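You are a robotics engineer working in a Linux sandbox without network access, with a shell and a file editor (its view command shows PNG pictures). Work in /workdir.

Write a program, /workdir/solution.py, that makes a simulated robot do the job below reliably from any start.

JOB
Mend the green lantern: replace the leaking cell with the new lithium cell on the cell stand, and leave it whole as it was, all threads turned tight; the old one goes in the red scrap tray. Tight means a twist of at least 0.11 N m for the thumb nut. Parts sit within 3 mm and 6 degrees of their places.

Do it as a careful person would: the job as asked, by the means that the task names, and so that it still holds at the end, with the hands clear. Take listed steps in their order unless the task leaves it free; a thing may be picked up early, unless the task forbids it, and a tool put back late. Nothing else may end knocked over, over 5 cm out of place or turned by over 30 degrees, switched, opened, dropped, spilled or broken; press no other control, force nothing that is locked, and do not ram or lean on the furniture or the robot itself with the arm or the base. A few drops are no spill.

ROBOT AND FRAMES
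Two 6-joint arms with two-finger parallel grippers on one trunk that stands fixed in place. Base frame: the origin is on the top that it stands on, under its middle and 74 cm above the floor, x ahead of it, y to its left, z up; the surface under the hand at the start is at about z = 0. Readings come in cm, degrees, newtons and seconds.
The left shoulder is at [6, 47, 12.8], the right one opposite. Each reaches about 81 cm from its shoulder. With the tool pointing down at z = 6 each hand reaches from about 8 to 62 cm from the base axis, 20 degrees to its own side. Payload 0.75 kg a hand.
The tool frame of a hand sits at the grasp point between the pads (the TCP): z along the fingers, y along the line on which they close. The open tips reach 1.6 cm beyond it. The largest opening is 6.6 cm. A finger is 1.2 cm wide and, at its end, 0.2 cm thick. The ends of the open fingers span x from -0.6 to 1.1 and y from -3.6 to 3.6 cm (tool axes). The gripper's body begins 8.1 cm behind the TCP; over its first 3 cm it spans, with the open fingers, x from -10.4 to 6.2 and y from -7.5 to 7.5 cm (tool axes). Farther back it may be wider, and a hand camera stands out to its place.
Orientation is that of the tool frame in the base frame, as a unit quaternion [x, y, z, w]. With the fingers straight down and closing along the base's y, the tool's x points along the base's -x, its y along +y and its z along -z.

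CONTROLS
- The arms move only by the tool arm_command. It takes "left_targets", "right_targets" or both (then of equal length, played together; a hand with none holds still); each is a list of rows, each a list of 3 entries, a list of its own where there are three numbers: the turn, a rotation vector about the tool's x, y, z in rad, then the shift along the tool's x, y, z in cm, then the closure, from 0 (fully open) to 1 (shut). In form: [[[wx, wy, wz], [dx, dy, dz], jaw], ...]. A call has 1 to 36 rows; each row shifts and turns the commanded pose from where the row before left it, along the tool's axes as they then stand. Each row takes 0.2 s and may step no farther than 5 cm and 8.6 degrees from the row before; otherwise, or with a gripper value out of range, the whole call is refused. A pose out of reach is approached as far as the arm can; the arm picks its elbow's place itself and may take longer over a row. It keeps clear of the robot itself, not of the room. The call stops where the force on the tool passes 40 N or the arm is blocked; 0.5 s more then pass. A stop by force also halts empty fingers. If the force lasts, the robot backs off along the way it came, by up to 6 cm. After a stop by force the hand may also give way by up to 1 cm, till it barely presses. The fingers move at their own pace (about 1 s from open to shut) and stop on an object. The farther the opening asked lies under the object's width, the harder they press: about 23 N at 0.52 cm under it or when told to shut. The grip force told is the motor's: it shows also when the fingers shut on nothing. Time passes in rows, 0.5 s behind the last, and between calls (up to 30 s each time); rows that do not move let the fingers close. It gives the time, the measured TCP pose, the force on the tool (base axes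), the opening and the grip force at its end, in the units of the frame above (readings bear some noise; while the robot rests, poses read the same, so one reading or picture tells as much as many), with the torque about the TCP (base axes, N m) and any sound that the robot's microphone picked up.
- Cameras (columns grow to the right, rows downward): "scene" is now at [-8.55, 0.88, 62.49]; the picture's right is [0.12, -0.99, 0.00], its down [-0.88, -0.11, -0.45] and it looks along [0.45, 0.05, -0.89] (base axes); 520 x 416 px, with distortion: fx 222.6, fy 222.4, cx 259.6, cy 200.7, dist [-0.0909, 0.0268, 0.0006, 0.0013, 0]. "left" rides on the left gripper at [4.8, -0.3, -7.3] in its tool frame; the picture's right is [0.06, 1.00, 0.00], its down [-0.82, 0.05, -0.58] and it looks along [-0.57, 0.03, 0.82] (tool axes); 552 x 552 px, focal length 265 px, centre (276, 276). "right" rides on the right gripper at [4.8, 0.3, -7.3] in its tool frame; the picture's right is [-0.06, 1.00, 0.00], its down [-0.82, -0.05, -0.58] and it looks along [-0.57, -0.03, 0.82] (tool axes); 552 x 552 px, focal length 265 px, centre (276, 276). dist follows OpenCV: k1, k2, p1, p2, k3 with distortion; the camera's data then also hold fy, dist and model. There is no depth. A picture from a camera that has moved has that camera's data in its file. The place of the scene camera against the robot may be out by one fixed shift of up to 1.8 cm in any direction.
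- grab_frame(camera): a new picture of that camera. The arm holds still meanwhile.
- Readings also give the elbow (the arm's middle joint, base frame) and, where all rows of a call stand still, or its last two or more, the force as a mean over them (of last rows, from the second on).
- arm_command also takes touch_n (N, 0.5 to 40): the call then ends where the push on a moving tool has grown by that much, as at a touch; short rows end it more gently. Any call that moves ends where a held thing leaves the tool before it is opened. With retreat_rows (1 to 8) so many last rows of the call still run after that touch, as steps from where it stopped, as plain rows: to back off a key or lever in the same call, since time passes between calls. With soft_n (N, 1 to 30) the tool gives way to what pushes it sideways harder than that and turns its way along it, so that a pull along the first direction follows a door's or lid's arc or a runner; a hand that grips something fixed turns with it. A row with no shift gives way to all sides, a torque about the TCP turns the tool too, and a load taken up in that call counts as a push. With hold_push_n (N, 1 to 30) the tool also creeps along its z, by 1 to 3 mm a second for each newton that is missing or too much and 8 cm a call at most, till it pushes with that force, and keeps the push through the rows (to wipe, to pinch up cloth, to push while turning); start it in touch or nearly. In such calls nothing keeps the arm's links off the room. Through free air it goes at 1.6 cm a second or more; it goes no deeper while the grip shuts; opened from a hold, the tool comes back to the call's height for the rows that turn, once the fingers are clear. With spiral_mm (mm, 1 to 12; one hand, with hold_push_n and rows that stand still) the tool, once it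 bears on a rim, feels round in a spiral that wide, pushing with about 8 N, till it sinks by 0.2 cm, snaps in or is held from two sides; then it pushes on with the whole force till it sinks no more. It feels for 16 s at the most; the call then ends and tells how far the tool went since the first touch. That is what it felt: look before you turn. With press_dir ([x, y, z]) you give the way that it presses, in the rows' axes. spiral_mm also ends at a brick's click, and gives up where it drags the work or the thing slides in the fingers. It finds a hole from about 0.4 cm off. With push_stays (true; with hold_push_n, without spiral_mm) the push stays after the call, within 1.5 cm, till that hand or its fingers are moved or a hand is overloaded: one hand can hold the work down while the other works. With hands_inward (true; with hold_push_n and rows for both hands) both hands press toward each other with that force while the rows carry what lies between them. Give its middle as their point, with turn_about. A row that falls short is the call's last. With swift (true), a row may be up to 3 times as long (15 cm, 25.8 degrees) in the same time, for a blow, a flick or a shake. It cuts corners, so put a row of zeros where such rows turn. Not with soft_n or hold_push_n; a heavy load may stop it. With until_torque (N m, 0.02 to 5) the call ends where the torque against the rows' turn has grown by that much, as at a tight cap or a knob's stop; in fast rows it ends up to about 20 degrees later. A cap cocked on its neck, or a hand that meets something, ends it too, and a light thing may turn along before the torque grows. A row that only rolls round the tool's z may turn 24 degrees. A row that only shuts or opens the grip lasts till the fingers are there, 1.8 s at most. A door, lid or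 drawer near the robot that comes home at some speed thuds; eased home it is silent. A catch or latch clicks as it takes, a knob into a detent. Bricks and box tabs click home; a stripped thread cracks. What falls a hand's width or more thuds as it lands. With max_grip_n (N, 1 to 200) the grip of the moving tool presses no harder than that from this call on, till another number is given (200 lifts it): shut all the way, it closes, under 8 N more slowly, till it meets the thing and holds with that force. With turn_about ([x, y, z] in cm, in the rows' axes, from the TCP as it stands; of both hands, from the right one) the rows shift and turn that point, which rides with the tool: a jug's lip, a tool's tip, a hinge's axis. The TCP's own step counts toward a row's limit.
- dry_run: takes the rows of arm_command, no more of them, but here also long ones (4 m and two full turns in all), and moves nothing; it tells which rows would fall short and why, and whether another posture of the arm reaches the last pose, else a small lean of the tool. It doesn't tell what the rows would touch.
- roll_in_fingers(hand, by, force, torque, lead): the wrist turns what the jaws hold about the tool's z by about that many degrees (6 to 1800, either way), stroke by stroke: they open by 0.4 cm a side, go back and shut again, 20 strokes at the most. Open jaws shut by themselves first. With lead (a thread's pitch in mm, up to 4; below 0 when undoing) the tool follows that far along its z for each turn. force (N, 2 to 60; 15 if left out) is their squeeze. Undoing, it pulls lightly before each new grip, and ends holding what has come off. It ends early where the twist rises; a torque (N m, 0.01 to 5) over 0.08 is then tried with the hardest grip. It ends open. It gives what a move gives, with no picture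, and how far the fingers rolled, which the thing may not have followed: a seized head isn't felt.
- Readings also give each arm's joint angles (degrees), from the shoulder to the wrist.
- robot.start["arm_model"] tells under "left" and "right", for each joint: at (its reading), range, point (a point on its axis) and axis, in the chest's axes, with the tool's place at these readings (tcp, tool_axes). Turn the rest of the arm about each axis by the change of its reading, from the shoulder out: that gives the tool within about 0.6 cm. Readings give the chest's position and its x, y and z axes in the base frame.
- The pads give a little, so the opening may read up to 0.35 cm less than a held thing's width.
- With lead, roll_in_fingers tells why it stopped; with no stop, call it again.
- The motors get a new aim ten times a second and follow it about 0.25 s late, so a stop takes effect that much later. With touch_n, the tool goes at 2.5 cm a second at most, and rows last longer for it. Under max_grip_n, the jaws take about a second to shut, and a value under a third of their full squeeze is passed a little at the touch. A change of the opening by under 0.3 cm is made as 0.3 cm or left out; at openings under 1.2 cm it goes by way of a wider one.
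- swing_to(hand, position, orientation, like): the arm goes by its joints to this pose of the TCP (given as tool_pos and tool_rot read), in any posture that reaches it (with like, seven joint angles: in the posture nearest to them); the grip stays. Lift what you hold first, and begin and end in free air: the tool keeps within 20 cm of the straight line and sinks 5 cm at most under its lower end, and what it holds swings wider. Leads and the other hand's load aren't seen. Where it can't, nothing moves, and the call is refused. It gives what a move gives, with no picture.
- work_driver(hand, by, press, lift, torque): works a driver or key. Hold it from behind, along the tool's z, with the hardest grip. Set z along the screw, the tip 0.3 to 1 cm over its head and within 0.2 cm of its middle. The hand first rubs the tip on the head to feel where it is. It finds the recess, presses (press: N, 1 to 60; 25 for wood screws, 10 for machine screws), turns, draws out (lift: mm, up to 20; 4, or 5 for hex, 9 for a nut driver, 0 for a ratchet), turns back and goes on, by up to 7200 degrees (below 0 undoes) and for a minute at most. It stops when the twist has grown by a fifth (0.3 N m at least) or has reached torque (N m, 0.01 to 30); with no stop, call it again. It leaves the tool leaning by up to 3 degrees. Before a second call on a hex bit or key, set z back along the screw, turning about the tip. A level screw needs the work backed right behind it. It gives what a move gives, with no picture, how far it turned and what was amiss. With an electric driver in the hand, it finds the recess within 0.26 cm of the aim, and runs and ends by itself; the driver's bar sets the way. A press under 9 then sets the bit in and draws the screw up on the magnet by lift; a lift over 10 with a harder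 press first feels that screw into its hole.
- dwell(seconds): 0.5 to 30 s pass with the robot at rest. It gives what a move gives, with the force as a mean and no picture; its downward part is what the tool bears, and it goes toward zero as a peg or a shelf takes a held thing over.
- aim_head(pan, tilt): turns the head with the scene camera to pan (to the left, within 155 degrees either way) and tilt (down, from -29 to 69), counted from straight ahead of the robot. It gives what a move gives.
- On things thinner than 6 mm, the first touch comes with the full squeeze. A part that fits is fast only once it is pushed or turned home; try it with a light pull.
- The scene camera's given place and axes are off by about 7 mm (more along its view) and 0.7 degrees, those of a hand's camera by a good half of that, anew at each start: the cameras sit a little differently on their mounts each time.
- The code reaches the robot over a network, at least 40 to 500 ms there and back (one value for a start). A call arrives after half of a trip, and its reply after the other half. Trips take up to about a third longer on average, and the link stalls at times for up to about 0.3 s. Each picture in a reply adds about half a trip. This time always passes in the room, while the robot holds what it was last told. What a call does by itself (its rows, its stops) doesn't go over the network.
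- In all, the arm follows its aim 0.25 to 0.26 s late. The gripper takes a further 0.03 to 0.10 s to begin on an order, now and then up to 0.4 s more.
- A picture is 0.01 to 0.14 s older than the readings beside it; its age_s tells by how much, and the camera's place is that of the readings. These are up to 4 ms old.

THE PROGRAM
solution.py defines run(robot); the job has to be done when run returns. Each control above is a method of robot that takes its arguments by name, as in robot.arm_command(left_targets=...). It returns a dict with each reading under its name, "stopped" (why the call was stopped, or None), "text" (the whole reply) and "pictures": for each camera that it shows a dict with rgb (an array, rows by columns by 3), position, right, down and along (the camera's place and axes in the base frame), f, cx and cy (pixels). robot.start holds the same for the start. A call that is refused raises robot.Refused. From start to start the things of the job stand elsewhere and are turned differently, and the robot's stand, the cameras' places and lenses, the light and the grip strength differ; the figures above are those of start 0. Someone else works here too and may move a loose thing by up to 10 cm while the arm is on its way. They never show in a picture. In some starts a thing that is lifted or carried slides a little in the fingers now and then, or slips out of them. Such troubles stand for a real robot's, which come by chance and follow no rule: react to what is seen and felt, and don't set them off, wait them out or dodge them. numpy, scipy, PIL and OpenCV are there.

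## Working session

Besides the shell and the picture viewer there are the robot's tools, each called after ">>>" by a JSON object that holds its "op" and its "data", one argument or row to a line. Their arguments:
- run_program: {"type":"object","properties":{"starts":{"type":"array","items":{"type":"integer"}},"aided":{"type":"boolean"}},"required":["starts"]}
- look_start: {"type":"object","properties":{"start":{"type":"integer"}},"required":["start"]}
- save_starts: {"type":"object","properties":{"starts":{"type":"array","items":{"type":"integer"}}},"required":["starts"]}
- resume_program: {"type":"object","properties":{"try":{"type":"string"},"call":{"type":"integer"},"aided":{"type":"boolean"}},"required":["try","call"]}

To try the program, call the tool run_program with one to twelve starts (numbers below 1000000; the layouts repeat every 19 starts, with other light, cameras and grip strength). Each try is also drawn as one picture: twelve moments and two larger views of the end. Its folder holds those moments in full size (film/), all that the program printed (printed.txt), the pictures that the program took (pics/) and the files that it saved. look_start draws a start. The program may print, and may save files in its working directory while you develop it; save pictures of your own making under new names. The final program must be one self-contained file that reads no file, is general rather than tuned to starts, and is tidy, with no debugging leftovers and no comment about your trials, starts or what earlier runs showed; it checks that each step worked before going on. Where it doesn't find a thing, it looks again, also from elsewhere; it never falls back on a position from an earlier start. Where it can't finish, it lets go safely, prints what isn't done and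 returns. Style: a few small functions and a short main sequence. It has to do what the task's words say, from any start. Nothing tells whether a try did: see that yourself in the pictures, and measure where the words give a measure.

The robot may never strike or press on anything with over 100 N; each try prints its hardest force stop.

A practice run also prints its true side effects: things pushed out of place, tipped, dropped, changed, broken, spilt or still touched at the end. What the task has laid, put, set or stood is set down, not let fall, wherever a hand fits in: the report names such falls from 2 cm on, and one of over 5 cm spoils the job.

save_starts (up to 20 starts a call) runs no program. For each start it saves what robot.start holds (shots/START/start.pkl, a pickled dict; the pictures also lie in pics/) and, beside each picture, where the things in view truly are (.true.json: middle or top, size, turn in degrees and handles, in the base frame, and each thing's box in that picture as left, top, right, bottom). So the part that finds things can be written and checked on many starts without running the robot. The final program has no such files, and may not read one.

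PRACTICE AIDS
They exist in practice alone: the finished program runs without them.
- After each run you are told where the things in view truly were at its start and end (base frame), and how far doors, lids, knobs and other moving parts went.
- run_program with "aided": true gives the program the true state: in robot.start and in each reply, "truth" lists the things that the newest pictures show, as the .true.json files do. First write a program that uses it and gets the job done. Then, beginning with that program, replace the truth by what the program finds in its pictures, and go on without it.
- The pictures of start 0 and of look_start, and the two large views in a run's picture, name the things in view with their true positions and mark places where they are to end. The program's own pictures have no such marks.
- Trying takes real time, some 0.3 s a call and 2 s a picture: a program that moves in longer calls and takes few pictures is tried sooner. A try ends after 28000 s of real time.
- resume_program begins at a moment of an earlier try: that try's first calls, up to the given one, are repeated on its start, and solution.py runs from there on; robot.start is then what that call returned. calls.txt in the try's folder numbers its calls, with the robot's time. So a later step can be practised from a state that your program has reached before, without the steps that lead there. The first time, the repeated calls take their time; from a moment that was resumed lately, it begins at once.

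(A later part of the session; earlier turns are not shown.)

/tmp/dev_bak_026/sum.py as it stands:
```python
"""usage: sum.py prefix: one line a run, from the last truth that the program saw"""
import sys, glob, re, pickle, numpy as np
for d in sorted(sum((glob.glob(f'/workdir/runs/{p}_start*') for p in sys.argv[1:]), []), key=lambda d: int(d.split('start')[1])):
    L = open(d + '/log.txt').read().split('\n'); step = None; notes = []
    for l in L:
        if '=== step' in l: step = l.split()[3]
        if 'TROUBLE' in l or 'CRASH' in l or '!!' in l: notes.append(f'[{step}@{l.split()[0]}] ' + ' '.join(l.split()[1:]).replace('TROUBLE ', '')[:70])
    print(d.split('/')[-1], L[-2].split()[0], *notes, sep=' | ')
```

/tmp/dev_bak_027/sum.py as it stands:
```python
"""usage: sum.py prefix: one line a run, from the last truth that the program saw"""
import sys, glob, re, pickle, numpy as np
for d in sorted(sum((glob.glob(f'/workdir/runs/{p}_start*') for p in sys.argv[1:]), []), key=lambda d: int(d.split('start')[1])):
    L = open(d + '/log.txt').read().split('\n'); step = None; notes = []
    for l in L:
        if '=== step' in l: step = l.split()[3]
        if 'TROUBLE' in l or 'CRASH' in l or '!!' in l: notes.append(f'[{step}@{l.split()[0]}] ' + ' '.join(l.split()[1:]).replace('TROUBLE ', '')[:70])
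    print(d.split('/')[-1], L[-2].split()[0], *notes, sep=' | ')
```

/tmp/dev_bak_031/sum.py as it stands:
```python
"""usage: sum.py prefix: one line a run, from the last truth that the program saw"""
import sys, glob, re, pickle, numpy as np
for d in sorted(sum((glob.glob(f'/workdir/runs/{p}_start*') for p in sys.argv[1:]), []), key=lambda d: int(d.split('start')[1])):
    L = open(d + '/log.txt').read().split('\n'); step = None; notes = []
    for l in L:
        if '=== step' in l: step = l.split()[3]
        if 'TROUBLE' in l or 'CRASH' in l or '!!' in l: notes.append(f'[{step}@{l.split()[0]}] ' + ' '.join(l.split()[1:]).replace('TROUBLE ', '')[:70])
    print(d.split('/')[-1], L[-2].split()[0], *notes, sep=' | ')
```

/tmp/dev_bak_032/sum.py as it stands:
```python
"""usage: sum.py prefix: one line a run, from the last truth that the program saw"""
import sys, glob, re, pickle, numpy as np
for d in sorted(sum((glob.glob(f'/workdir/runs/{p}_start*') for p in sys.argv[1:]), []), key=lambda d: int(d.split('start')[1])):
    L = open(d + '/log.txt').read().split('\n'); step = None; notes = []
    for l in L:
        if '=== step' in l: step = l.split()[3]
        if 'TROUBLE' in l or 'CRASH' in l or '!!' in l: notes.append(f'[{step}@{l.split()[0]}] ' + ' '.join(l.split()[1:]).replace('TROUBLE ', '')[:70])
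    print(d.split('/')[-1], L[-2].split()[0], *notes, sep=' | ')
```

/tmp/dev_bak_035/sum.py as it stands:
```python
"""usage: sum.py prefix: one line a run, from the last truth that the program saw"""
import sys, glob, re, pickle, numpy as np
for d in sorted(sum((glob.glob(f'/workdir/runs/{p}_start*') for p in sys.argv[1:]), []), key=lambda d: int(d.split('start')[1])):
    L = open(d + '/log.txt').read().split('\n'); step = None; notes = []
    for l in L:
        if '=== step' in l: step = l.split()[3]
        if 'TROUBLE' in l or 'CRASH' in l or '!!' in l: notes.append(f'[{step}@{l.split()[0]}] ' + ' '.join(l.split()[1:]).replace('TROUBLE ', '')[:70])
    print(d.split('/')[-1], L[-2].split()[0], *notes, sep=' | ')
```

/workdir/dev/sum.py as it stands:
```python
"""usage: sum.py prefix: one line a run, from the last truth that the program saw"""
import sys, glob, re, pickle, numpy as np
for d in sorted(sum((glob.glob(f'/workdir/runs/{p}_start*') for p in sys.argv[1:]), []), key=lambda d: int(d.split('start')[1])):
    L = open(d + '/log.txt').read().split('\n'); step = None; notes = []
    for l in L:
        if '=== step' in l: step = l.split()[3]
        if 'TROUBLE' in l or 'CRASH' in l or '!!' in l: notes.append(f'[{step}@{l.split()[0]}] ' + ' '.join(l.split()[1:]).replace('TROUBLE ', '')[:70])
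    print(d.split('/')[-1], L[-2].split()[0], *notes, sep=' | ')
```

>>> {"op": "run_program", "data": {
  "starts": [100,108,109,110,111,112,113,114,115,116,117,123],
  "aided": true
}}

```text
start 100: the program ran to its end; ended at 724 s after 378 calls; force stops 0; side effects: leaking cell was let fall 3 cm into its place; picture: runs/040_start100/film.png
truly, at the start (base frame, cm): lantern base middle [26.3, -6.7, 7.6], turned -95.0 degrees; lithium cell middle [34.4, -13.9, 3.3], turned 84.0 degrees; cell cover middle [26.3, -6.7, 5.9], turned -95.0 degrees; reflector disc middle [26.3, -6.7, 8.1], turned -95.0 degrees; lantern globe middle [26.3, -6.7, 10.1], turned -95.0 degrees; lantern hood middle [26.3, -6.7, 13.0], turned -95.0 degrees; thumb nut middle [26.3, -6.7, 14.8], turned -95.0 degrees; red scrap tray top [32.5, -30.0, 0.4], turned -90.0 degrees; scrap tray middle [32.5, -30.0, 1.4], turned -90.0 degrees; cell stand middle [32.0, 20.0, 1.0], turned -90.0 degrees; light bulb middle [25.0, -53.0, 2.9], turned -8.0 degrees
truly, at the end (base frame, cm): lantern base middle [27.7, -5.8, 7.6], turned -70.0 degrees; lithium cell middle [26.9, -3.8, 3.8], turned -70.0 degrees; lithium cell middle [34.4, -13.9, 3.3], turned 84.0 degrees; cell cover middle [14.2, -11.7, 1.7], turned -103.0 degrees; reflector disc middle [14.2, -11.7, 3.9], turned -103.0 degrees; lantern globe middle [14.2, -11.8, 5.9], turned -103.0 degrees; lantern hood middle [14.2, -11.8, 8.8], turned -102.0 degrees; thumb nut middle [19.7, -19.8, 0.8], turned -46.0 degrees; leaking cell middle [28.2, -7.5, 7.9], turned -68.0 degrees; red scrap tray top [32.5, -30.0, 0.4], turned -90.0 degrees; light bulb middle [25.0, -53.0, 2.9], turned -8.0 degrees; scrap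 tray middle [32.5, -30.0, 1.4], turned -90.0 degrees; cell stand middle [32.0, 20.0, 1.0], turned -90.0 degrees
inject leaking cell scrap_old_cell 7.6 True
Trying to put the leaking cell in the tray: the leaking cell has slipped from the fingers.
Trying to put the leaking cell in the tray: the leaking cell has moved.
Trying to put the leaking cell in the tray: the lantern is nowhere to be seen.
Trying to put the leaking cell in the tray: the lantern is nowhere to be seen.
Trying to put the leaking cell in the tray: the lantern is nowhere to be seen.
Not done: put the leaking cell in the tray; put the new cell in the lantern; put the cover back with all that stands on it; put back what has come off the cover; put the thumb nut on the rod; turn the thumb nut tight; stand the lantern where it was.

start 108: the program ran to its end; ended at 1962 s after 968 calls; force stops 0; side effects: none; picture: runs/040_start108/film.png
truly, at the start (base frame, cm): lantern base middle [30.8, 2.8, 7.6], turned -128.0 degrees; lithium cell middle [44.8, -4.2, 3.3], turned 69.0 degrees; cell cover middle [30.8, 2.8, 5.9], turned -128.0 degrees; reflector disc middle [30.8, 2.8, 8.1], turned -128.0 degrees; diode tower middle [30.8, 2.8, 10.3], turned -128.0 degrees; lantern globe middle [30.8, 2.8, 10.1], turned -128.0 degrees; lantern hood middle [30.8, 2.8, 13.0], turned -128.0 degrees; thumb nut middle [30.8, 2.8, 14.8], turned -128.0 degrees; red scrap tray top [32.5, -30.0, 0.4], turned -90.0 degrees; cell stand middle [32.0, 20.0, 1.0], turned -90.0 degrees; travel adapter middle [45.0, 7.0, 2.3], turned -82.0 degrees; scrap tray middle [32.5, -30.0, 1.4], turned -90.0 degrees; leaflet middle [61.1, -1.0, 13.3], turned -84.0 degrees
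truly, at the end (base frame, cm): lantern base middle [28.0, 6.8, 7.6], turned 174.0 degrees; cell cover middle [28.0, 6.8, 5.9], turned 173.0 degrees; reflector disc middle [28.0, 6.8, 8.1], turned 171.0 degrees; lantern globe middle [28.0, 6.9, 10.1], turned 168.0 degrees; lantern hood middle [28.1, 6.8, 13.6], turned -43.0 degrees; thumb nut middle [28.0, 6.8, 15.4], turned 46.0 degrees; leaking cell middle [31.7, -32.8, 3.7], turned 30.0 degrees; red scrap tray top [32.5, -30.0, 0.4], turned -90.0 degrees; light bulb middle [25.0, -53.0, 2.9], turned -8.0 degrees; scrap tray middle [32.5, -30.0, 1.4], turned -90.0 degrees; cell stand middle [32.0, 20.0, 1.0], turned -90.0 degrees
inject cover take_off_cover 11.2 True
Trying to lift off the cover with all that stands on it: the cover has slipped from the fingers.
Trying to lift off the cover with all that stands on it: something is in the way of the left hand.
Trying to lift off the cover with all that stands on it: the hood has slipped from the fingers.
Trying to lift off the cover with all that stands on it: the cover has slipped from the fingers.
Trying to turn the thumb nut tight: the thumb nut binds.
Trying to turn the thumb nut tight: the thumb nut binds.
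Trying to turn the thumb nut tight: the thumb nut binds.
Trying to turn the thumb nut tight: the thumb nut binds.
Trying to turn the thumb nut tight: the thumb nut binds.
Not done: turn the thumb nut tight; stand the lantern where it was.

start 109: the program ran to its end; ended at 1213 s after 639 calls; force stops 0; side effects: ln hood on the floor; picture: runs/040_start109/film.png
truly, at the start (base frame, cm): lantern base middle [35.7, 7.1, 7.6], turned -67.0 degrees; lithium cell middle [17.3, 1.6, 3.3], turned 140.0 degrees; cell cover middle [35.7, 7.1, 5.9], turned -67.0 degrees; reflector disc middle [35.7, 7.1, 8.1], turned -67.0 degrees; diode tower middle [35.7, 7.1, 10.3], turned -67.0 degrees; lantern globe middle [35.7, 7.1, 10.1], turned -67.0 degrees; lantern hood middle [35.7, 7.1, 13.0], turned -67.0 degrees; thumb nut middle [35.7, 7.1, 14.8], turned -67.0 degrees; red scrap tray top [40.0, -7.7, 0.4], turned 14.0 degrees; cell stand middle [32.0, 20.0, 1.0], turned -90.0 degrees; scrap tray middle [40.0, -7.7, 1.4], turned 14.0 degrees; travel adapter middle [45.0, 7.0, 2.3], turned -82.0 degrees; leaflet middle [60.9, 3.3, 13.3], turned -87.0 degrees
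truly, at the end (base frame, cm): lantern base middle [29.2, 7.0, 7.6], turned -59.0 degrees; lithium cell middle [28.1, 8.8, 3.8], turned -59.0 degrees; lithium cell middle [30.3, 5.2, 3.8], turned -6.0 degrees; cell cover middle [14.5, 12.2, 1.7], turned -75.0 degrees; reflector disc middle [9.1, 11.4, 0.5], turned -39.0 degrees; diode tower middle [-1.0, 9.4, 1.3], turned -64.0 degrees; lantern globe middle [0.4, 10.3, 2.6], turned -64.0 degrees; thumb nut middle [21.6, 20.0, 0.8], turned -94.0 degrees; leaking cell middle [37.3, -9.3, 3.7], turned 55.0 degrees; red scrap tray top [40.0, -7.7, 0.4], turned 14.0 degrees; light bulb middle [25.0, -53.0, 2.9], turned -8.0 degrees; cell stand middle [32.0, 20.0, 1.0], turned -90.0 degrees
inject cover fit_cover 15.1 True
Trying to put the cover back with all that stands on it: the cover has slipped from the fingers.
Trying to put the cover back with all that stands on it: the hood is nowhere to be seen.
Trying to put the cover back with all that stands on it: the hood is nowhere to be seen.
Trying to put the cover back with all that stands on it: the hood is nowhere to be seen.
Trying to put the cover back with all that stands on it: the hood is nowhere to be seen.
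Not done: put the cover back with all that stands on it; put back what has come off the cover; put the thumb nut on the rod; turn the thumb nut tight; stand the lantern where it was.

start 110: the program ran to its end; ended at 2509 s after 1276 calls; force stops 0; side effects: none; picture: runs/040_start110/film.png
truly, at the start (base frame, cm): lantern base middle [30.8, 0.0, 7.6], turned -109.0 degrees; lithium cell middle [19.9, 0.9, 3.3], turned -175.0 degrees; cell cover middle [30.8, 0.0, 5.9], turned -109.0 degrees; reflector disc middle [30.8, 0.0, 8.1], turned -109.0 degrees; diode tower middle [30.8, 0.0, 10.3], turned -109.0 degrees; lantern globe middle [30.8, 0.0, 10.1], turned -109.0 degrees; lantern hood middle [30.8, 0.0, 13.0], turned -109.0 degrees; thumb nut middle [30.8, 0.0, 14.8], turned -109.0 degrees; red scrap tray top [27.5, -35.0, 0.4], turned -90.0 degrees; cell stand middle [27.0, 15.0, 1.0], turned -90.0 degrees; travel adapter middle [40.0, 2.0, 2.3], turned -82.0 degrees; leaflet middle [54.8, -13.1, 13.3], turned -90.0 degrees; scrap tray middle [27.5, -35.0, 1.4], turned -90.0 degrees
truly, at the end (base frame, cm): lantern base middle [30.9, -0.1, 7.6], turned -110.0 degrees; cell cover middle [30.9, -0.1, 5.9], turned -110.0 degrees; reflector disc middle [30.8, 0.0, 8.1], turned -92.0 degrees; lantern globe middle [30.8, -0.1, 10.1], turned -95.0 degrees; lantern hood middle [30.8, 0.0, 13.0], turned -103.0 degrees; thumb nut middle [30.9, -0.1, 14.8], turned -179.0 degrees; leaking cell middle [26.5, -38.1, 3.7], turned 75.0 degrees; red scrap tray top [27.5, -35.0, 0.4], turned -90.0 degrees; light bulb middle [20.0, -58.0, 2.9], turned -8.0 degrees; scrap tray middle [27.5, -35.0, 1.4], turned -90.0 degrees; cell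 stand middle [27.0, 15.2, 1.0], turned -91.0 degrees; leaflet middle [54.8, -13.1, 13.3], turned -90.0 degrees
inject cover take_off_cover 10.7 False
Trying to lift off the cover with all that stands on it: the cover has slipped from the fingers.
Trying to put the leaking cell in the tray: the leaking cell has slipped from the fingers.
The lantern is mended.

start 111: the program ran to its end; ended at 1723 s after 798 calls; force stops 0; side effects: none; picture: runs/040_start111/film.png
truly, at the start (base frame, cm): lantern base middle [43.6, 20.2, 7.6], turned -57.0 degrees; lithium cell middle [22.8, 3.9, 3.3], turned -50.0 degrees; cell cover middle [43.6, 20.2, 5.9], turned -57.0 degrees; reflector disc middle [43.6, 20.2, 8.1], turned -57.0 degrees; diode tower middle [43.6, 20.2, 10.3], turned -57.0 degrees; lantern globe middle [43.6, 20.2, 10.1], turned -57.0 degrees; lantern hood middle [43.6, 20.2, 13.0], turned -57.0 degrees; thumb nut middle [43.6, 20.2, 14.8], turned -57.0 degrees; red scrap tray top [31.8, -13.3, 0.4], turned -139.0 degrees; cell stand middle [32.0, 15.0, 1.0], turned -90.0 degrees; light bulb middle [25.0, -58.0, 2.9], turned -8.0 degrees; travel adapter middle [45.0, 2.0, 2.3], turned -82.0 degrees; scrap tray middle [31.8, -13.3, 1.4], turned -139.0 degrees
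truly, at the end (base frame, cm): lantern base middle [45.2, 19.4, 7.6], turned -54.0 degrees; cell cover middle [45.2, 19.4, 5.9], turned -54.0 degrees; reflector disc middle [45.3, 19.5, 8.1], turned -50.0 degrees; diode tower middle [45.2, 19.5, 10.2], turned -57.0 degrees; lantern globe middle [45.3, 19.5, 10.1], turned -49.0 degrees; lantern hood middle [45.2, 19.5, 13.0], turned 8.0 degrees; thumb nut middle [45.2, 19.4, 14.8], turned -98.0 degrees; leaking cell middle [30.2, -16.0, 3.7], turned 133.0 degrees; red scrap tray top [31.8, -13.3, 0.4], turned -139.0 degrees; light bulb middle [25.0, -58.0, 2.9], turned -8.0 degrees; scrap tray middle [31.8, -13.3, 1.4], turned -139.0 degrees; cell stand middle [32.0, 15.0, 1.0], turned -90.0 degrees; leaflet middle [61.1, -14.9, 13.3], turned -94.0 degrees
inject cover take_off_cover 11.1 True
Trying to lift off the cover with all that stands on it: the cover has slipped from the fingers.
The lantern is mended.

start 112: the program ran to its end; ended at 1374 s after 642 calls; force stops 0; side effects: none; picture: runs/040_start112/film.png
truly, at the start (base frame, cm): lantern base middle [16.0, 15.0, 7.6], turned -48.0 degrees; lithium cell middle [38.8, 9.2, 3.3], turned -141.0 degrees; cell cover middle [16.0, 15.0, 5.9], turned -48.0 degrees; reflector disc middle [16.0, 15.0, 8.1], turned -48.0 degrees; lantern globe middle [16.0, 15.0, 10.1], turned -48.0 degrees; lantern hood middle [16.0, 15.0, 13.0], turned -48.0 degrees; thumb nut middle [16.0, 15.0, 14.8], turned -48.0 degrees; red scrap tray top [25.4, -5.0, 0.4], turned -7.0 degrees; light bulb middle [25.0, -58.0, 2.9], turned -8.0 degrees; cell stand middle [32.0, 15.0, 1.0], turned -90.0 degrees
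truly, at the end (base frame, cm): lantern base middle [16.1, 13.0, 7.6], turned -46.0 degrees; cell cover middle [16.2, 13.0, 5.9], turned -46.0 degrees; reflector disc middle [16.2, 13.0, 8.1], turned -43.0 degrees; lantern globe middle [16.2, 13.0, 10.1], turned -44.0 degrees; lantern hood middle [16.1, 13.0, 13.0], turned -41.0 degrees; thumb nut middle [16.1, 13.0, 14.8], turned -104.0 degrees; leaking cell middle [22.5, -3.6, 3.7], turned 109.0 degrees; red scrap tray top [25.4, -5.0, 0.4], turned -7.0 degrees; light bulb middle [25.0, -58.0, 2.9], turned -8.0 degrees; cell stand middle [32.0, 15.0, 1.0], turned -90.0 degrees
inject thumb nut fit_nut 16.0 False
Trying to put the thumb nut on the rod: the thumb nut has slipped from the fingers.
The lantern is mended.

start 113: the program ran to its end; ended at 1922 s after 892 calls; force stops 0; side effects: none; picture: runs/040_start113/film.png
truly, at the start (base frame, cm): lantern base middle [42.3, -8.7, 7.6], turned -20.0 degrees; lithium cell middle [32.0, 4.7, 3.3], turned -142.0 degrees; cell cover middle [42.3, -8.7, 5.9], turned -20.0 degrees; reflector disc middle [42.3, -8.7, 8.1], turned -20.0 degrees; diode tower middle [42.3, -8.7, 10.3], turned -20.0 degrees; lantern globe middle [42.3, -8.7, 10.1], turned -20.0 degrees; lantern hood middle [42.3, -8.7, 13.0], turned -20.0 degrees; thumb nut middle [42.3, -8.7, 14.8], turned -20.0 degrees; red scrap tray top [32.5, -30.0, 0.4], turned -90.0 degrees; scrap tray middle [32.5, -30.0, 1.4], turned -90.0 degrees; travel adapter middle [45.0, 7.0, 2.3], turned -82.0 degrees; cell stand middle [32.0, 20.0, 1.0], turned -90.0 degrees; leaflet middle [62.4, 3.3, 13.3], turned -92.0 degrees; light bulb middle [25.0, -53.0, 2.9], turned -8.0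 degrees
truly, at the end (base frame, cm): lantern base middle [42.4, -8.6, 7.6], turned -20.0 degrees; lithium cell middle [44.3, -9.4, 3.8], turned 81.0 degrees; cell cover middle [42.4, -8.7, 5.9], turned -20.0 degrees; reflector disc middle [42.4, -8.6, 8.1], turned -20.0 degrees; diode tower middle [42.4, -8.6, 10.2], turned -20.0 degrees; lantern globe middle [42.3, -8.7, 10.1], turned -19.0 degrees; lantern hood middle [42.3, -8.6, 13.0], turned -19.0 degrees; thumb nut middle [42.4, -8.6, 14.8], turned -60.0 degrees; leaking cell middle [31.5, -33.0, 3.7], turned -152.0 degrees; red scrap tray top [32.5, -30.0, 0.4], turned -90.0 degrees; light bulb middle [25.0, -53.0, 2.9], turned -8.0 degrees; scrap tray middle [32.5, -30.0, 1.4], turned -90.0 degrees; cell stand middle [32.0, 20.0, 1.0], turned -90.0 degrees
inject new cell fit_new_cell 16.0 True
Trying to put the new cell in the lantern: the new cell has slipped from the fingers.
The lantern is mended.

start 114: the program ran to its end; ended at 1709 s after 721 calls; force stops 0; side effects: none; picture: runs/040_start114/film.png
truly, at the start (base frame, cm): lantern base middle [29.8, 1.1, 7.6], turned -91.0 degrees; lithium cell middle [32.4, 14.2, 3.3], turned -135.0 degrees; cell cover middle [29.8, 1.1, 5.9], turned -91.0 degrees; reflector disc middle [29.8, 1.1, 8.1], turned -91.0 degrees; lantern globe middle [29.8, 1.1, 10.1], turned -91.0 degrees; lantern hood middle [29.8, 1.1, 13.0], turned -91.0 degrees; thumb nut middle [29.8, 1.1, 14.8], turned -91.0 degrees; red scrap tray top [32.5, -25.0, 0.4], turned -90.0 degrees; scrap tray middle [32.5, -25.0, 1.4], turned -90.0 degrees; cell stand middle [32.0, 25.0, 1.0], turned -90.0 degrees; travel adapter middle [45.0, 12.0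, 2.3], turned -82.0 degrees; leaflet middle [63.1, -7.1, 13.3], turned -91.0 degrees; light bulb middle [25.0, -48.0, 2.9], turned -8.0 degrees
truly, at the end (base frame, cm): lantern base middle [27.3, 5.5, 7.6], turned -75.0 degrees; cell cover middle [27.3, 5.4, 5.9], turned -75.0 degrees; reflector disc middle [27.3, 5.4, 8.1], turned -75.0 degrees; lantern globe middle [27.3, 5.4, 10.1], turned -76.0 degrees; lantern hood middle [27.3, 5.4, 13.0], turned -76.0 degrees; thumb nut middle [22.1, 8.2, 1.4], turned -84.0 degrees; leaking cell middle [31.6, -28.0, 3.7], turned 68.0 degrees; red scrap tray top [32.5, -25.0, 0.4], turned -90.0 degrees; light bulb middle [25.0, -48.0, 2.9], turned -8.0 degrees; cell stand middle [32.0, 25.0, 1.0], turned -90.0 degrees; scrap tray middle [32.5, -25.0, 1.4], turned -90.0 degrees; travel adapter middle [45.0, 12.0, 2.3], turned -82.0 degrees
inject thumb nut fit_nut 16.5 True
Trying to put the thumb nut on the rod: the thumb nut has slipped from the fingers.
Trying to put the thumb nut on the rod: the thumb nut has moved.
Trying to put the thumb nut on the rod: the thumb nut has moved.
Trying to put the thumb nut on the rod: the thumb nut has moved.
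Trying to put the thumb nut on the rod: the thumb nut has moved.
Not done: put the thumb nut on the rod; turn the thumb nut tight; stand the lantern where it was.

start 115: the program ran to its end; ended at 2514 s after 1192 calls; force stops 0; side effects: none; picture: runs/040_start115/film.png
truly, at the start (base frame, cm): lantern base middle [26.8, 8.4, 7.6], turned -51.0 degrees; lithium cell middle [24.6, 18.1, 3.3], turned -48.0 degrees; cell cover middle [26.8, 8.4, 5.9], turned -51.0 degrees; reflector disc middle [26.8, 8.4, 8.1], turned -51.0 degrees; diode tower middle [26.8, 8.4, 10.3], turned -51.0 degrees; lantern globe middle [26.8, 8.4, 10.1], turned -51.0 degrees; lantern hood middle [26.8, 8.4, 13.0], turned -51.0 degrees; thumb nut middle [26.8, 8.4, 14.8], turned -51.0 degrees; red scrap tray top [34.0, -9.5, 0.4], turned 58.0 degrees; scrap tray middle [34.0, -9.5, 1.4], turned 58.0 degrees; cell stand middle [32.0, 25.0, 1.0], turned -90.0 degrees; travel adapter middle [45.0, 12.0, 2.3], turned -82.0 degrees; leaflet middle [60.3, 11.9, 13.3], turned -86.0 degrees
truly, at the end (base frame, cm): lantern base middle [26.9, 8.5, 7.6], turned -51.0 degrees; cell cover middle [26.9, 8.6, 5.9], turned -51.0 degrees; reflector disc middle [26.9, 8.5, 8.1], turned -80.0 degrees; lantern globe middle [26.9, 8.5, 10.1], turned 45.0 degrees; lantern hood middle [26.8, 8.4, 13.0], turned -83.0 degrees; thumb nut middle [26.9, 8.5, 14.8], turned -44.0 degrees; leaking cell middle [31.8, -11.5, 3.7], turned 79.0 degrees; red scrap tray top [34.0, -9.5, 0.4], turned 58.0 degrees; light bulb middle [25.0, -48.0, 2.9], turned -8.0 degrees; cell stand middle [32.0, 25.0, 1.0], turned -90.0 degrees; travel adapter middle [45.0, 12.0, 2.3], turned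 -82.0 degrees; scrap tray middle [34.0, -9.5, 1.4], turned 58.0 degrees
inject cover fit_cover 15.1 True
Trying to put the cover back with all that stands on it: the cover has slipped from the fingers.
The lantern is mended.

start 116: the program ran to its end; ended at 1374 s after 657 calls; force stops 0; side effects: none; picture: runs/040_start116/film.png
truly, at the start (base frame, cm): lantern base middle [32.6, 1.9, 7.6], turned -78.0 degrees; lithium cell middle [28.1, 12.1, 3.3], turned -43.0 degrees; cell cover middle [32.6, 1.9, 5.9], turned -78.0 degrees; reflector disc middle [32.6, 1.9, 8.1], turned -78.0 degrees; diode tower middle [32.6, 1.9, 10.3], turned -78.0 degrees; lantern globe middle [32.6, 1.9, 10.1], turned -78.0 degrees; lantern hood middle [32.6, 1.9, 13.0], turned -78.0 degrees; thumb nut middle [32.6, 1.9, 14.8], turned -78.0 degrees; red scrap tray top [32.5, -25.0, 0.4], turned -90.0 degrees; travel adapter middle [45.0, 12.0, 2.3], turned -82.0 degrees; cell stand middle [32.0, 25.0, 1.0], turned -90.0 degrees; scrap tray middle [32.5, -25.0, 1.4], turned -90.0 degrees; leaflet middle [60.2, -3.1, 13.3], turned -89.0 degrees; light bulb middle [25.0, -48.0, 2.9], turned -8.0 degrees
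truly, at the end (base frame, cm): lantern base middle [23.6, 3.8, 7.6], turned -60.0 degrees; cell cover middle [23.6, 3.8, 5.9], turned -60.0 degrees; reflector disc middle [23.6, 3.8, 8.1], turned -60.0 degrees; diode tower middle [23.6, 3.8, 10.3], turned -60.0 degrees; lantern globe middle [23.5, 3.8, 10.1], turned -60.0 degrees; lantern hood middle [36.0, 10.3, 1.0], turned -51.0 degrees; thumb nut middle [18.1, 18.3, 0.8], turned -90.0 degrees; leaking cell middle [31.9, -28.0, 3.7], turned 85.0 degrees; red scrap tray top [32.5, -25.0, 0.4], turned -90.0 degrees; light bulb middle [25.0, -48.0, 2.9], turned -8.0 degrees; cell stand middle [32.0, 25.0, 1.0], turned -90.0 degrees; scrap tray middle [32.5, -25.0, 1.4], turned -90.0 degrees; travel adapter middle [45.0, 12.0, 2.3], turned -82.0 degrees
inject cover fit_cover 11.8 False
Trying to put the cover back with all that stands on it: the cover has slipped from the fingers.
Trying to put the cover back with all that stands on it: something is in the way of the left hand.
Trying to put the cover back with all that stands on it: something is in the way of the left hand.
Trying to put the cover back with all that stands on it: something is in the way of the left hand.
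Trying to put the cover back with all that stands on it: something is in the way of the left hand.
Trying to take the hands away: something is in the way of the left hand.
Not done: put the cover back with all that stands on it; put back what has come off the cover; put the thumb nut on the rod; turn the thumb nut tight; stand the lantern where it was.

start 117: the program ran to its end; ended at 1488 s after 640 calls; force stops 0; side effects: none; picture: runs/040_start117/film.png
truly, at the start (base frame, cm): lantern base middle [20.2, 2.8, 7.6], turned -38.0 degrees; lithium cell middle [16.4, 14.7, 3.3], turned -63.0 degrees; cell cover middle [20.2, 2.8, 5.9], turned -38.0 degrees; reflector disc middle [20.2, 2.8, 8.1], turned -38.0 degrees; lantern globe middle [20.2, 2.8, 10.1], turned -38.0 degrees; lantern hood middle [20.2, 2.8, 13.0], turned -38.0 degrees; thumb nut middle [20.2, 2.8, 14.8], turned -38.0 degrees; red scrap tray top [39.3, -7.2, 0.4], turned -171.0 degrees; cell stand middle [32.0, 20.0, 1.0], turned -90.0 degrees; scrap tray middle [39.3, -7.2, 1.4], turned -171.0 degrees; travel adapter middle [45.0, 7.0, 2.3], turned -82.0 degrees; leaflet middle [60.8, -0.7, 13.3], turned -91.0 degrees
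truly, at the end (base frame, cm): lantern base middle [20.2, 2.3, 7.6], turned -30.0 degrees; cell cover middle [20.2, 2.3, 5.9], turned -30.0 degrees; reflector disc middle [20.2, 2.3, 8.1], turned -30.0 degrees; lantern globe middle [20.2, 2.3, 10.1], turned -30.0 degrees; lantern hood middle [20.1, 2.3, 13.0], turned -30.0 degrees; thumb nut middle [14.0, 22.0, 0.8], turned -100.0 degrees; leaking cell middle [36.7, -8.6, 3.7], turned 115.0 degrees; red scrap tray top [39.3, -7.2, 0.4], turned -171.0 degrees; light bulb middle [25.0, -53.0, 2.9], turned -8.0 degrees; cell stand middle [32.0, 20.0, 1.0], turned -90.0 degrees
inject thumb nut fit_nut 16.4 True
Trying to put the thumb nut on the rod: the thumb nut has slipped from the fingers.
Trying to put the thumb nut on the rod: the thumb nut has moved.
Trying to put the thumb nut on the rod: the thumb nut has moved.
Trying to put the thumb nut on the rod: the thumb nut has moved.
Trying to put the thumb nut on the rod: the thumb nut has moved.
Not done: put the thumb nut on the rod; turn the thumb nut tight; stand the lantern where it was.

start 123: the program ran to its end; ended at 1669 s after 776 calls; force stops 0; side effects: none; picture: runs/040_start123/film.png
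truly, at the start (base frame, cm): lantern base middle [38.0, 0.8, 7.6], turned -23.0 degrees; lithium cell middle [25.7, 10.4, 3.3], turned -54.0 degrees; cell cover middle [38.0, 0.8, 5.9], turned -23.0 degrees; reflector disc middle [38.0, 0.8, 8.1], turned -23.0 degrees; diode tower middle [38.0, 0.8, 10.3], turned -23.0 degrees; lantern globe middle [38.0, 0.8, 10.1], turned -23.0 degrees; lantern hood middle [38.0, 0.8, 13.0], turned -23.0 degrees; thumb nut middle [38.0, 0.8, 14.8], turned -23.0 degrees; red scrap tray top [32.5, -20.0, 0.4], turned -90.0 degrees; scrap tray middle [32.5, -20.0, 1.4], turned -90.0 degrees; travel adapter middle [45.0, 17.0, 2.3], turned -82.0 degrees; cell stand middle [32.0, 30.0, 1.0], turned -90.0 degrees; leaflet middle [59.5, 10.8, 13.3], turned -88.0 degrees; light bulb middle [25.0, -43.0, 2.9], turned -8.0 degrees
truly, at the end (base frame, cm): lantern base middle [38.0, 0.8, 7.6], turned -23.0 degrees; cell cover middle [38.0, 0.8, 5.9], turned -23.0 degrees; reflector disc middle [38.0, 0.8, 8.1], turned -23.0 degrees; lantern globe middle [38.1, 0.9, 10.1], turned -23.0 degrees; lantern hood middle [38.0, 0.8, 13.0], turned -23.0 degrees; thumb nut middle [38.0, 0.8, 14.8], turned -88.0 degrees; leaking cell middle [31.7, -22.5, 3.7], turned 92.0 degrees; red scrap tray top [32.5, -20.0, 0.4], turned -90.0 degrees; light bulb middle [25.0, -43.0, 2.9], turned -8.0 degrees; cell stand middle [32.0, 30.0, 1.0], turned -90.0 degrees; scrap tray middle [32.5, -20.0, 1.4], turned -90.0 degrees; travel adapter middle [45.0, 17.0, 2.3], turned -82.0 degrees
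inject lantern draw_lantern_near 1.6 True
Trying to bring the lantern within easy reach: the lantern has slipped from the fingers.
The lantern is mended.
```

```bash
cd /workdir; cat > dev/L.sh <<'EOF'
#!/bin/bash
awk -v a=$2 -v b=$3 '$1>=a && $1<=b' /workdir/runs/$1/log.txt | cut -c1-${4:-160} | sed 's/  */ /g'
EOF
chmod +x dev/L.sh; python3 dev/sum.py 040 | grep "start100\|start108\|start114\|start116\|start117" | cut -c1-600; n=$(grep INJECT runs/040_start117/log.txt | awk '{print $1}'); dev/L.sh 040_start117 $n $((n+40)) | grep -v "move\|grip"
```

```text
040_start100 | 378 | [5@254] the leaking cell has slipped from the fingers | [5@258] the leaking cell has slipped from the fingers | [5@278] the leaking cell has moved | [5@318] the lantern is nowhere to be seen | [5@345] the lantern is nowhere to be seen | [5@372] the lantern is nowhere to be seen
040_start108 | 968 | [3@252] the cover has slipped from the fingers | [3@256] the cover has slipped from the fingers | [3@270] something is in the way of the left hand | [3@282] !! arm_command stopped in row 6 (left hand): the held thing left the t | [3@282] the hood has slipped from the fingers | [3@286] the hood has slipped from the fingers | [3@315] the cover has slipped from the fingers | [3@319] the cover has slipped from the fingers | [10@872] !! arm_command stopped in row 5 (left hand): the torque grew by the am | [10@877] the thumb nut binds | [10@893] !! arm_command stopped in row 3 (
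040_start114 | 721 | [9@577] !! arm_command None heard: thud | [9@579] the thumb nut has slipped from the fingers | [9@583] the thumb nut has slipped from the fingers | [9@625] the thumb nut has moved | [9@653] the thumb nut has moved | [9@682] the thumb nut has moved | [9@714] the thumb nut has moved
040_start116 | 657 | [7@532] the cover has slipped from the fingers | [7@536] the cover has slipped from the fingers | [7@550] something is in the way of the left hand | [7@568] something is in the way of the left hand | [7@586] something is in the way of the left hand | [7@604] something is in the way of the left hand | [7@622] something is in the way of the left hand
040_start117 | 640 | [9@524] !! arm_command None heard: thud | [9@526] the thumb nut has slipped from the fingers | [9@530] the thumb nut has slipped from the fingers | [9@560] the thumb nut has moved | [9@584] the thumb nut has moved | [9@608] the thumb nut has moved | [9@634] the thumb nut has moved
 523 INJECT thumb nut fit_nut 16.35
 524 !! arm_command None heard: thud
 526 TROUBLE the thumb nut has slipped from the fingers
 530 TROUBLE the thumb nut has slipped from the fingers
 536 === step 9 fit_nut clock 1226.0
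 539 fit #86 n12 q 0.63 [21.08 2.6 0.08] d [0. 0. 0.08] yaw -29.57 lean 0.27
 539 fit #86 n12 wide q 0.63 [21.07 2.6 0.08] d [0. 0. 0.08] yaw -29.57 lean 0.28
 539 measure lantern True [21.09 2.66 0. ] -29.57 None proud 0.08 true [20.2, 2.3] z0.0 yaw -30.0 tilt 0
 542 fit #87 n12 q 0.77 [21.21 2.52 0.07] d [ 0.11 -0.14 0.07] yaw -29.89 lean 0.44
 546 fit #88 n12 q 0.63 [21.02 2.57 0.05] d [-0.08 -0.09 0.05] yaw -29.71 lean 0.26
 550 fit #89 n12 q 0.77 [21.12 2.64 0.01] d [ 0.03 -0.02 0.01] yaw -29.62 lean 0.32
 550 pinpoint [21.07 2.59 0. ] -29.74 true [20.2, 2.3] z0.0 yaw -30.0 tilt 0
 555 fit #90 n2 q 0.94 [14.86 22.43 -0.15] d [ 0.23 1.89 -0.15] yaw -72.89 lean 0.08
 555 measure thumb nut True [14.86 22.44 0. ] -72.89 None proud -0.15 true [14.0, 22.0] z0.0 yaw -100.0 tilt 0
 560 fit #91 n2 q 0.93 [14.76 22.39 -0.06] d [-0.1 -0.04 -0.06] yaw -72.89 lean 0.06
 560 fit #91 n2 wide q 0.93 [14.76 22.39 -0.06] d [-0.1 -0.05 -0.06] yaw -72.89 lean 0.06
 560 fit #91 n2 wide q 0.93 [14.76 22.39 -0.07] d [-0.1 -0.04 -0.07] yaw -72.89 lean 0.4
 560 spot [18.09 12.94 0. ] 0.43
 560 measure thumb nut False [14.86 22.44 0. ] -72.89 None proud -0.15 true [14.0, 22.0] z0.0 yaw -100.0 tilt 0
```

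```bash
cd /workdir && n=$(grep INJECT runs/040_start114/log.txt | awk '{print $1}'); dev/L.sh 040_start114 $((n+25)) $((n+50)) | grep -v "move\|grip"; python3 dev/view.py 040_start117 /tmp/a.png 90 91 --size 400 --cols 2;  m=$(dev/L.sh 040_start114 615 625 | grep -o "#[0-9]*" | tail -1 | tr -d '#'); python3 dev/view.py 040_start114 /tmp/b.png $((m-1)) $m --size 400 --cols 2; python3 -c "
import cv2,numpy as np
cv2.imwrite('/tmp/a.png',np.hstack([cv2.imread('/tmp/a.png'),cv2.imread('/tmp/b.png')]))"
```

```text
 603 fit #103 n12 q 0.86 [28.51 6.4 0.08] d [-0.01 -0.22 0.08] yaw 105.96 lean 0.55
 603 pinpoint [28.54 6.61 0. ] 106.04 true [27.0, 5.9] z0.0 yaw -75.0 tilt 0
 607 fit #104 n2 q 0.01 [21.12 19.98 0. ] d [-0.07 -0.23 0. ] yaw -60.26 lean 0.0
 607 fit #104 n2 wide q 0.01 [19.61 14.94 0.05] d [-1.58 -5.28 0.05] yaw -60.26 lean 0.0
 607 fit #104 n2 wide q 0.01 [19.62 15. 0.24] d [-1.57 -5.21 0.24] yaw -60.26 lean 0.08
 607 spot [23.83 8.33 0. ] 0.86
 607 fit #104 n2 wide q 0.46 [24.19 8.61 -0.03] d [ 0.36 0.28 -0.03] yaw -60.26 lean 0.01
 607 measure thumb nut False [21.19 20.21 0. ] -60.26 None proud 0.04 true [22.1, 8.2] z-0.6 yaw -84.0 tilt 90
 610 fit #105 n2 q 0.01 [21.16 19.84 0. ] d [-0.03 -0.37 0. ] yaw -60.26 lean 0.0
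 610 fit #105 n2 wide q 0.08 [27.55 23.38 0.09] d [6.36 3.16 0.09] yaw -60.26 lean 0.0
 610 fit #105 n2 wide q 0.08 [27.39 23.4 0.42] d [6.21 3.18 0.42] yaw -60.26 lean 0.07
 610 spot [30.33 23.38 0. ] 0.71
 610 fit #105 n2 wide q 0.35 [31.34 22.17 -0.02] d [ 1.01 -1.2 -0.02] yaw -60.26 lean 0.01
 610 measure thumb nut False [21.19 20.21 0. ] -60.26 None proud 0.04 true [22.1, 8.2] z-0.6 yaw -84.0 tilt 90
 614 spot [23.38 9. 0. ] 0.93
 617 fit #106 n2 q 0.35 [23.77 8.79 -0.03] d [ 0.4 -0.21 -0.03] yaw -60.26 lean 0.03
 617 fit #106 n2 wide q 0.37 [23.77 8.77 -0.09] d [ 0.4 -0.23 -0.09] yaw -60.26 lean 0.03
 617 fit #106 n2 wide q 0.41 [23.76 8.73 -0.26] d [ 0.39 -0.27 -0.26] yaw -60.26 lean 0.37
 617 spot [24.1 8.1 0. ] 0.93
 617 fit #106 n2 wide q 0.39 [23.82 8.83 0.02] d [-0.28 0.73 0.02] yaw -60.26 lean 0.01
 617 measure thumb nut False [23.38 9. 0. ] -60.26 None proud 0.04 true [22.1, 8.2] z-0.6 yaw -84.0 tilt 90
 620 fit #107 n2 q 0.48 [23.57 8.68 -0.04] d [ 0.2 -0.32 -0.04] yaw -60.26 lean 0.01
 620 fit #107 n2 wide q 0.5 [23.58 8.67 -0.12] d [ 0.2 -0.33 -0.12] yaw -60.26 lean 0.01
 620 fit #107 n2 wide q 0.52 [23.59 8.63 -0.35] d [ 0.21 -0.37 -0.35] yaw -60.26 lean 0.31
 620 spot [24.25 8.25 0. ] 0.93
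 620 fit #107 n2 wide q 0.44 [24.27 8.84 0.02] d [0.02 0.59 0.02] yaw -60.26 lean 0.02
 620 measure thumb nut True [23.6 8.64 0. ] -60.26 None proud -0.35 true [22.1, 8.2] z-0.6 yaw -84.0 tilt 90
 625 fit #108 n2 q 0.0 [23.6 8.64 0. ] d [0. 0. 0.] yaw -60.26 lean 0.0
 625 fit #108 n2 wide q 0.0 [23.6 8.64 0. ] d [0. 0. 0.] yaw -60.26 lean 0.0
 625 fit #108 n2 wide q 0.0 [23.6 8.64 0. ] d [0. 0. 0.] yaw -60.26 lean 0.0
 625 spot [13.75 8.41 0. ] 0.43
 625 measure thumb nut False [23.6 8.64 0. ] -60.26 None proud -0.35 true [22.1, 8.2] z-0.6 yaw -84.0 tilt 90
```

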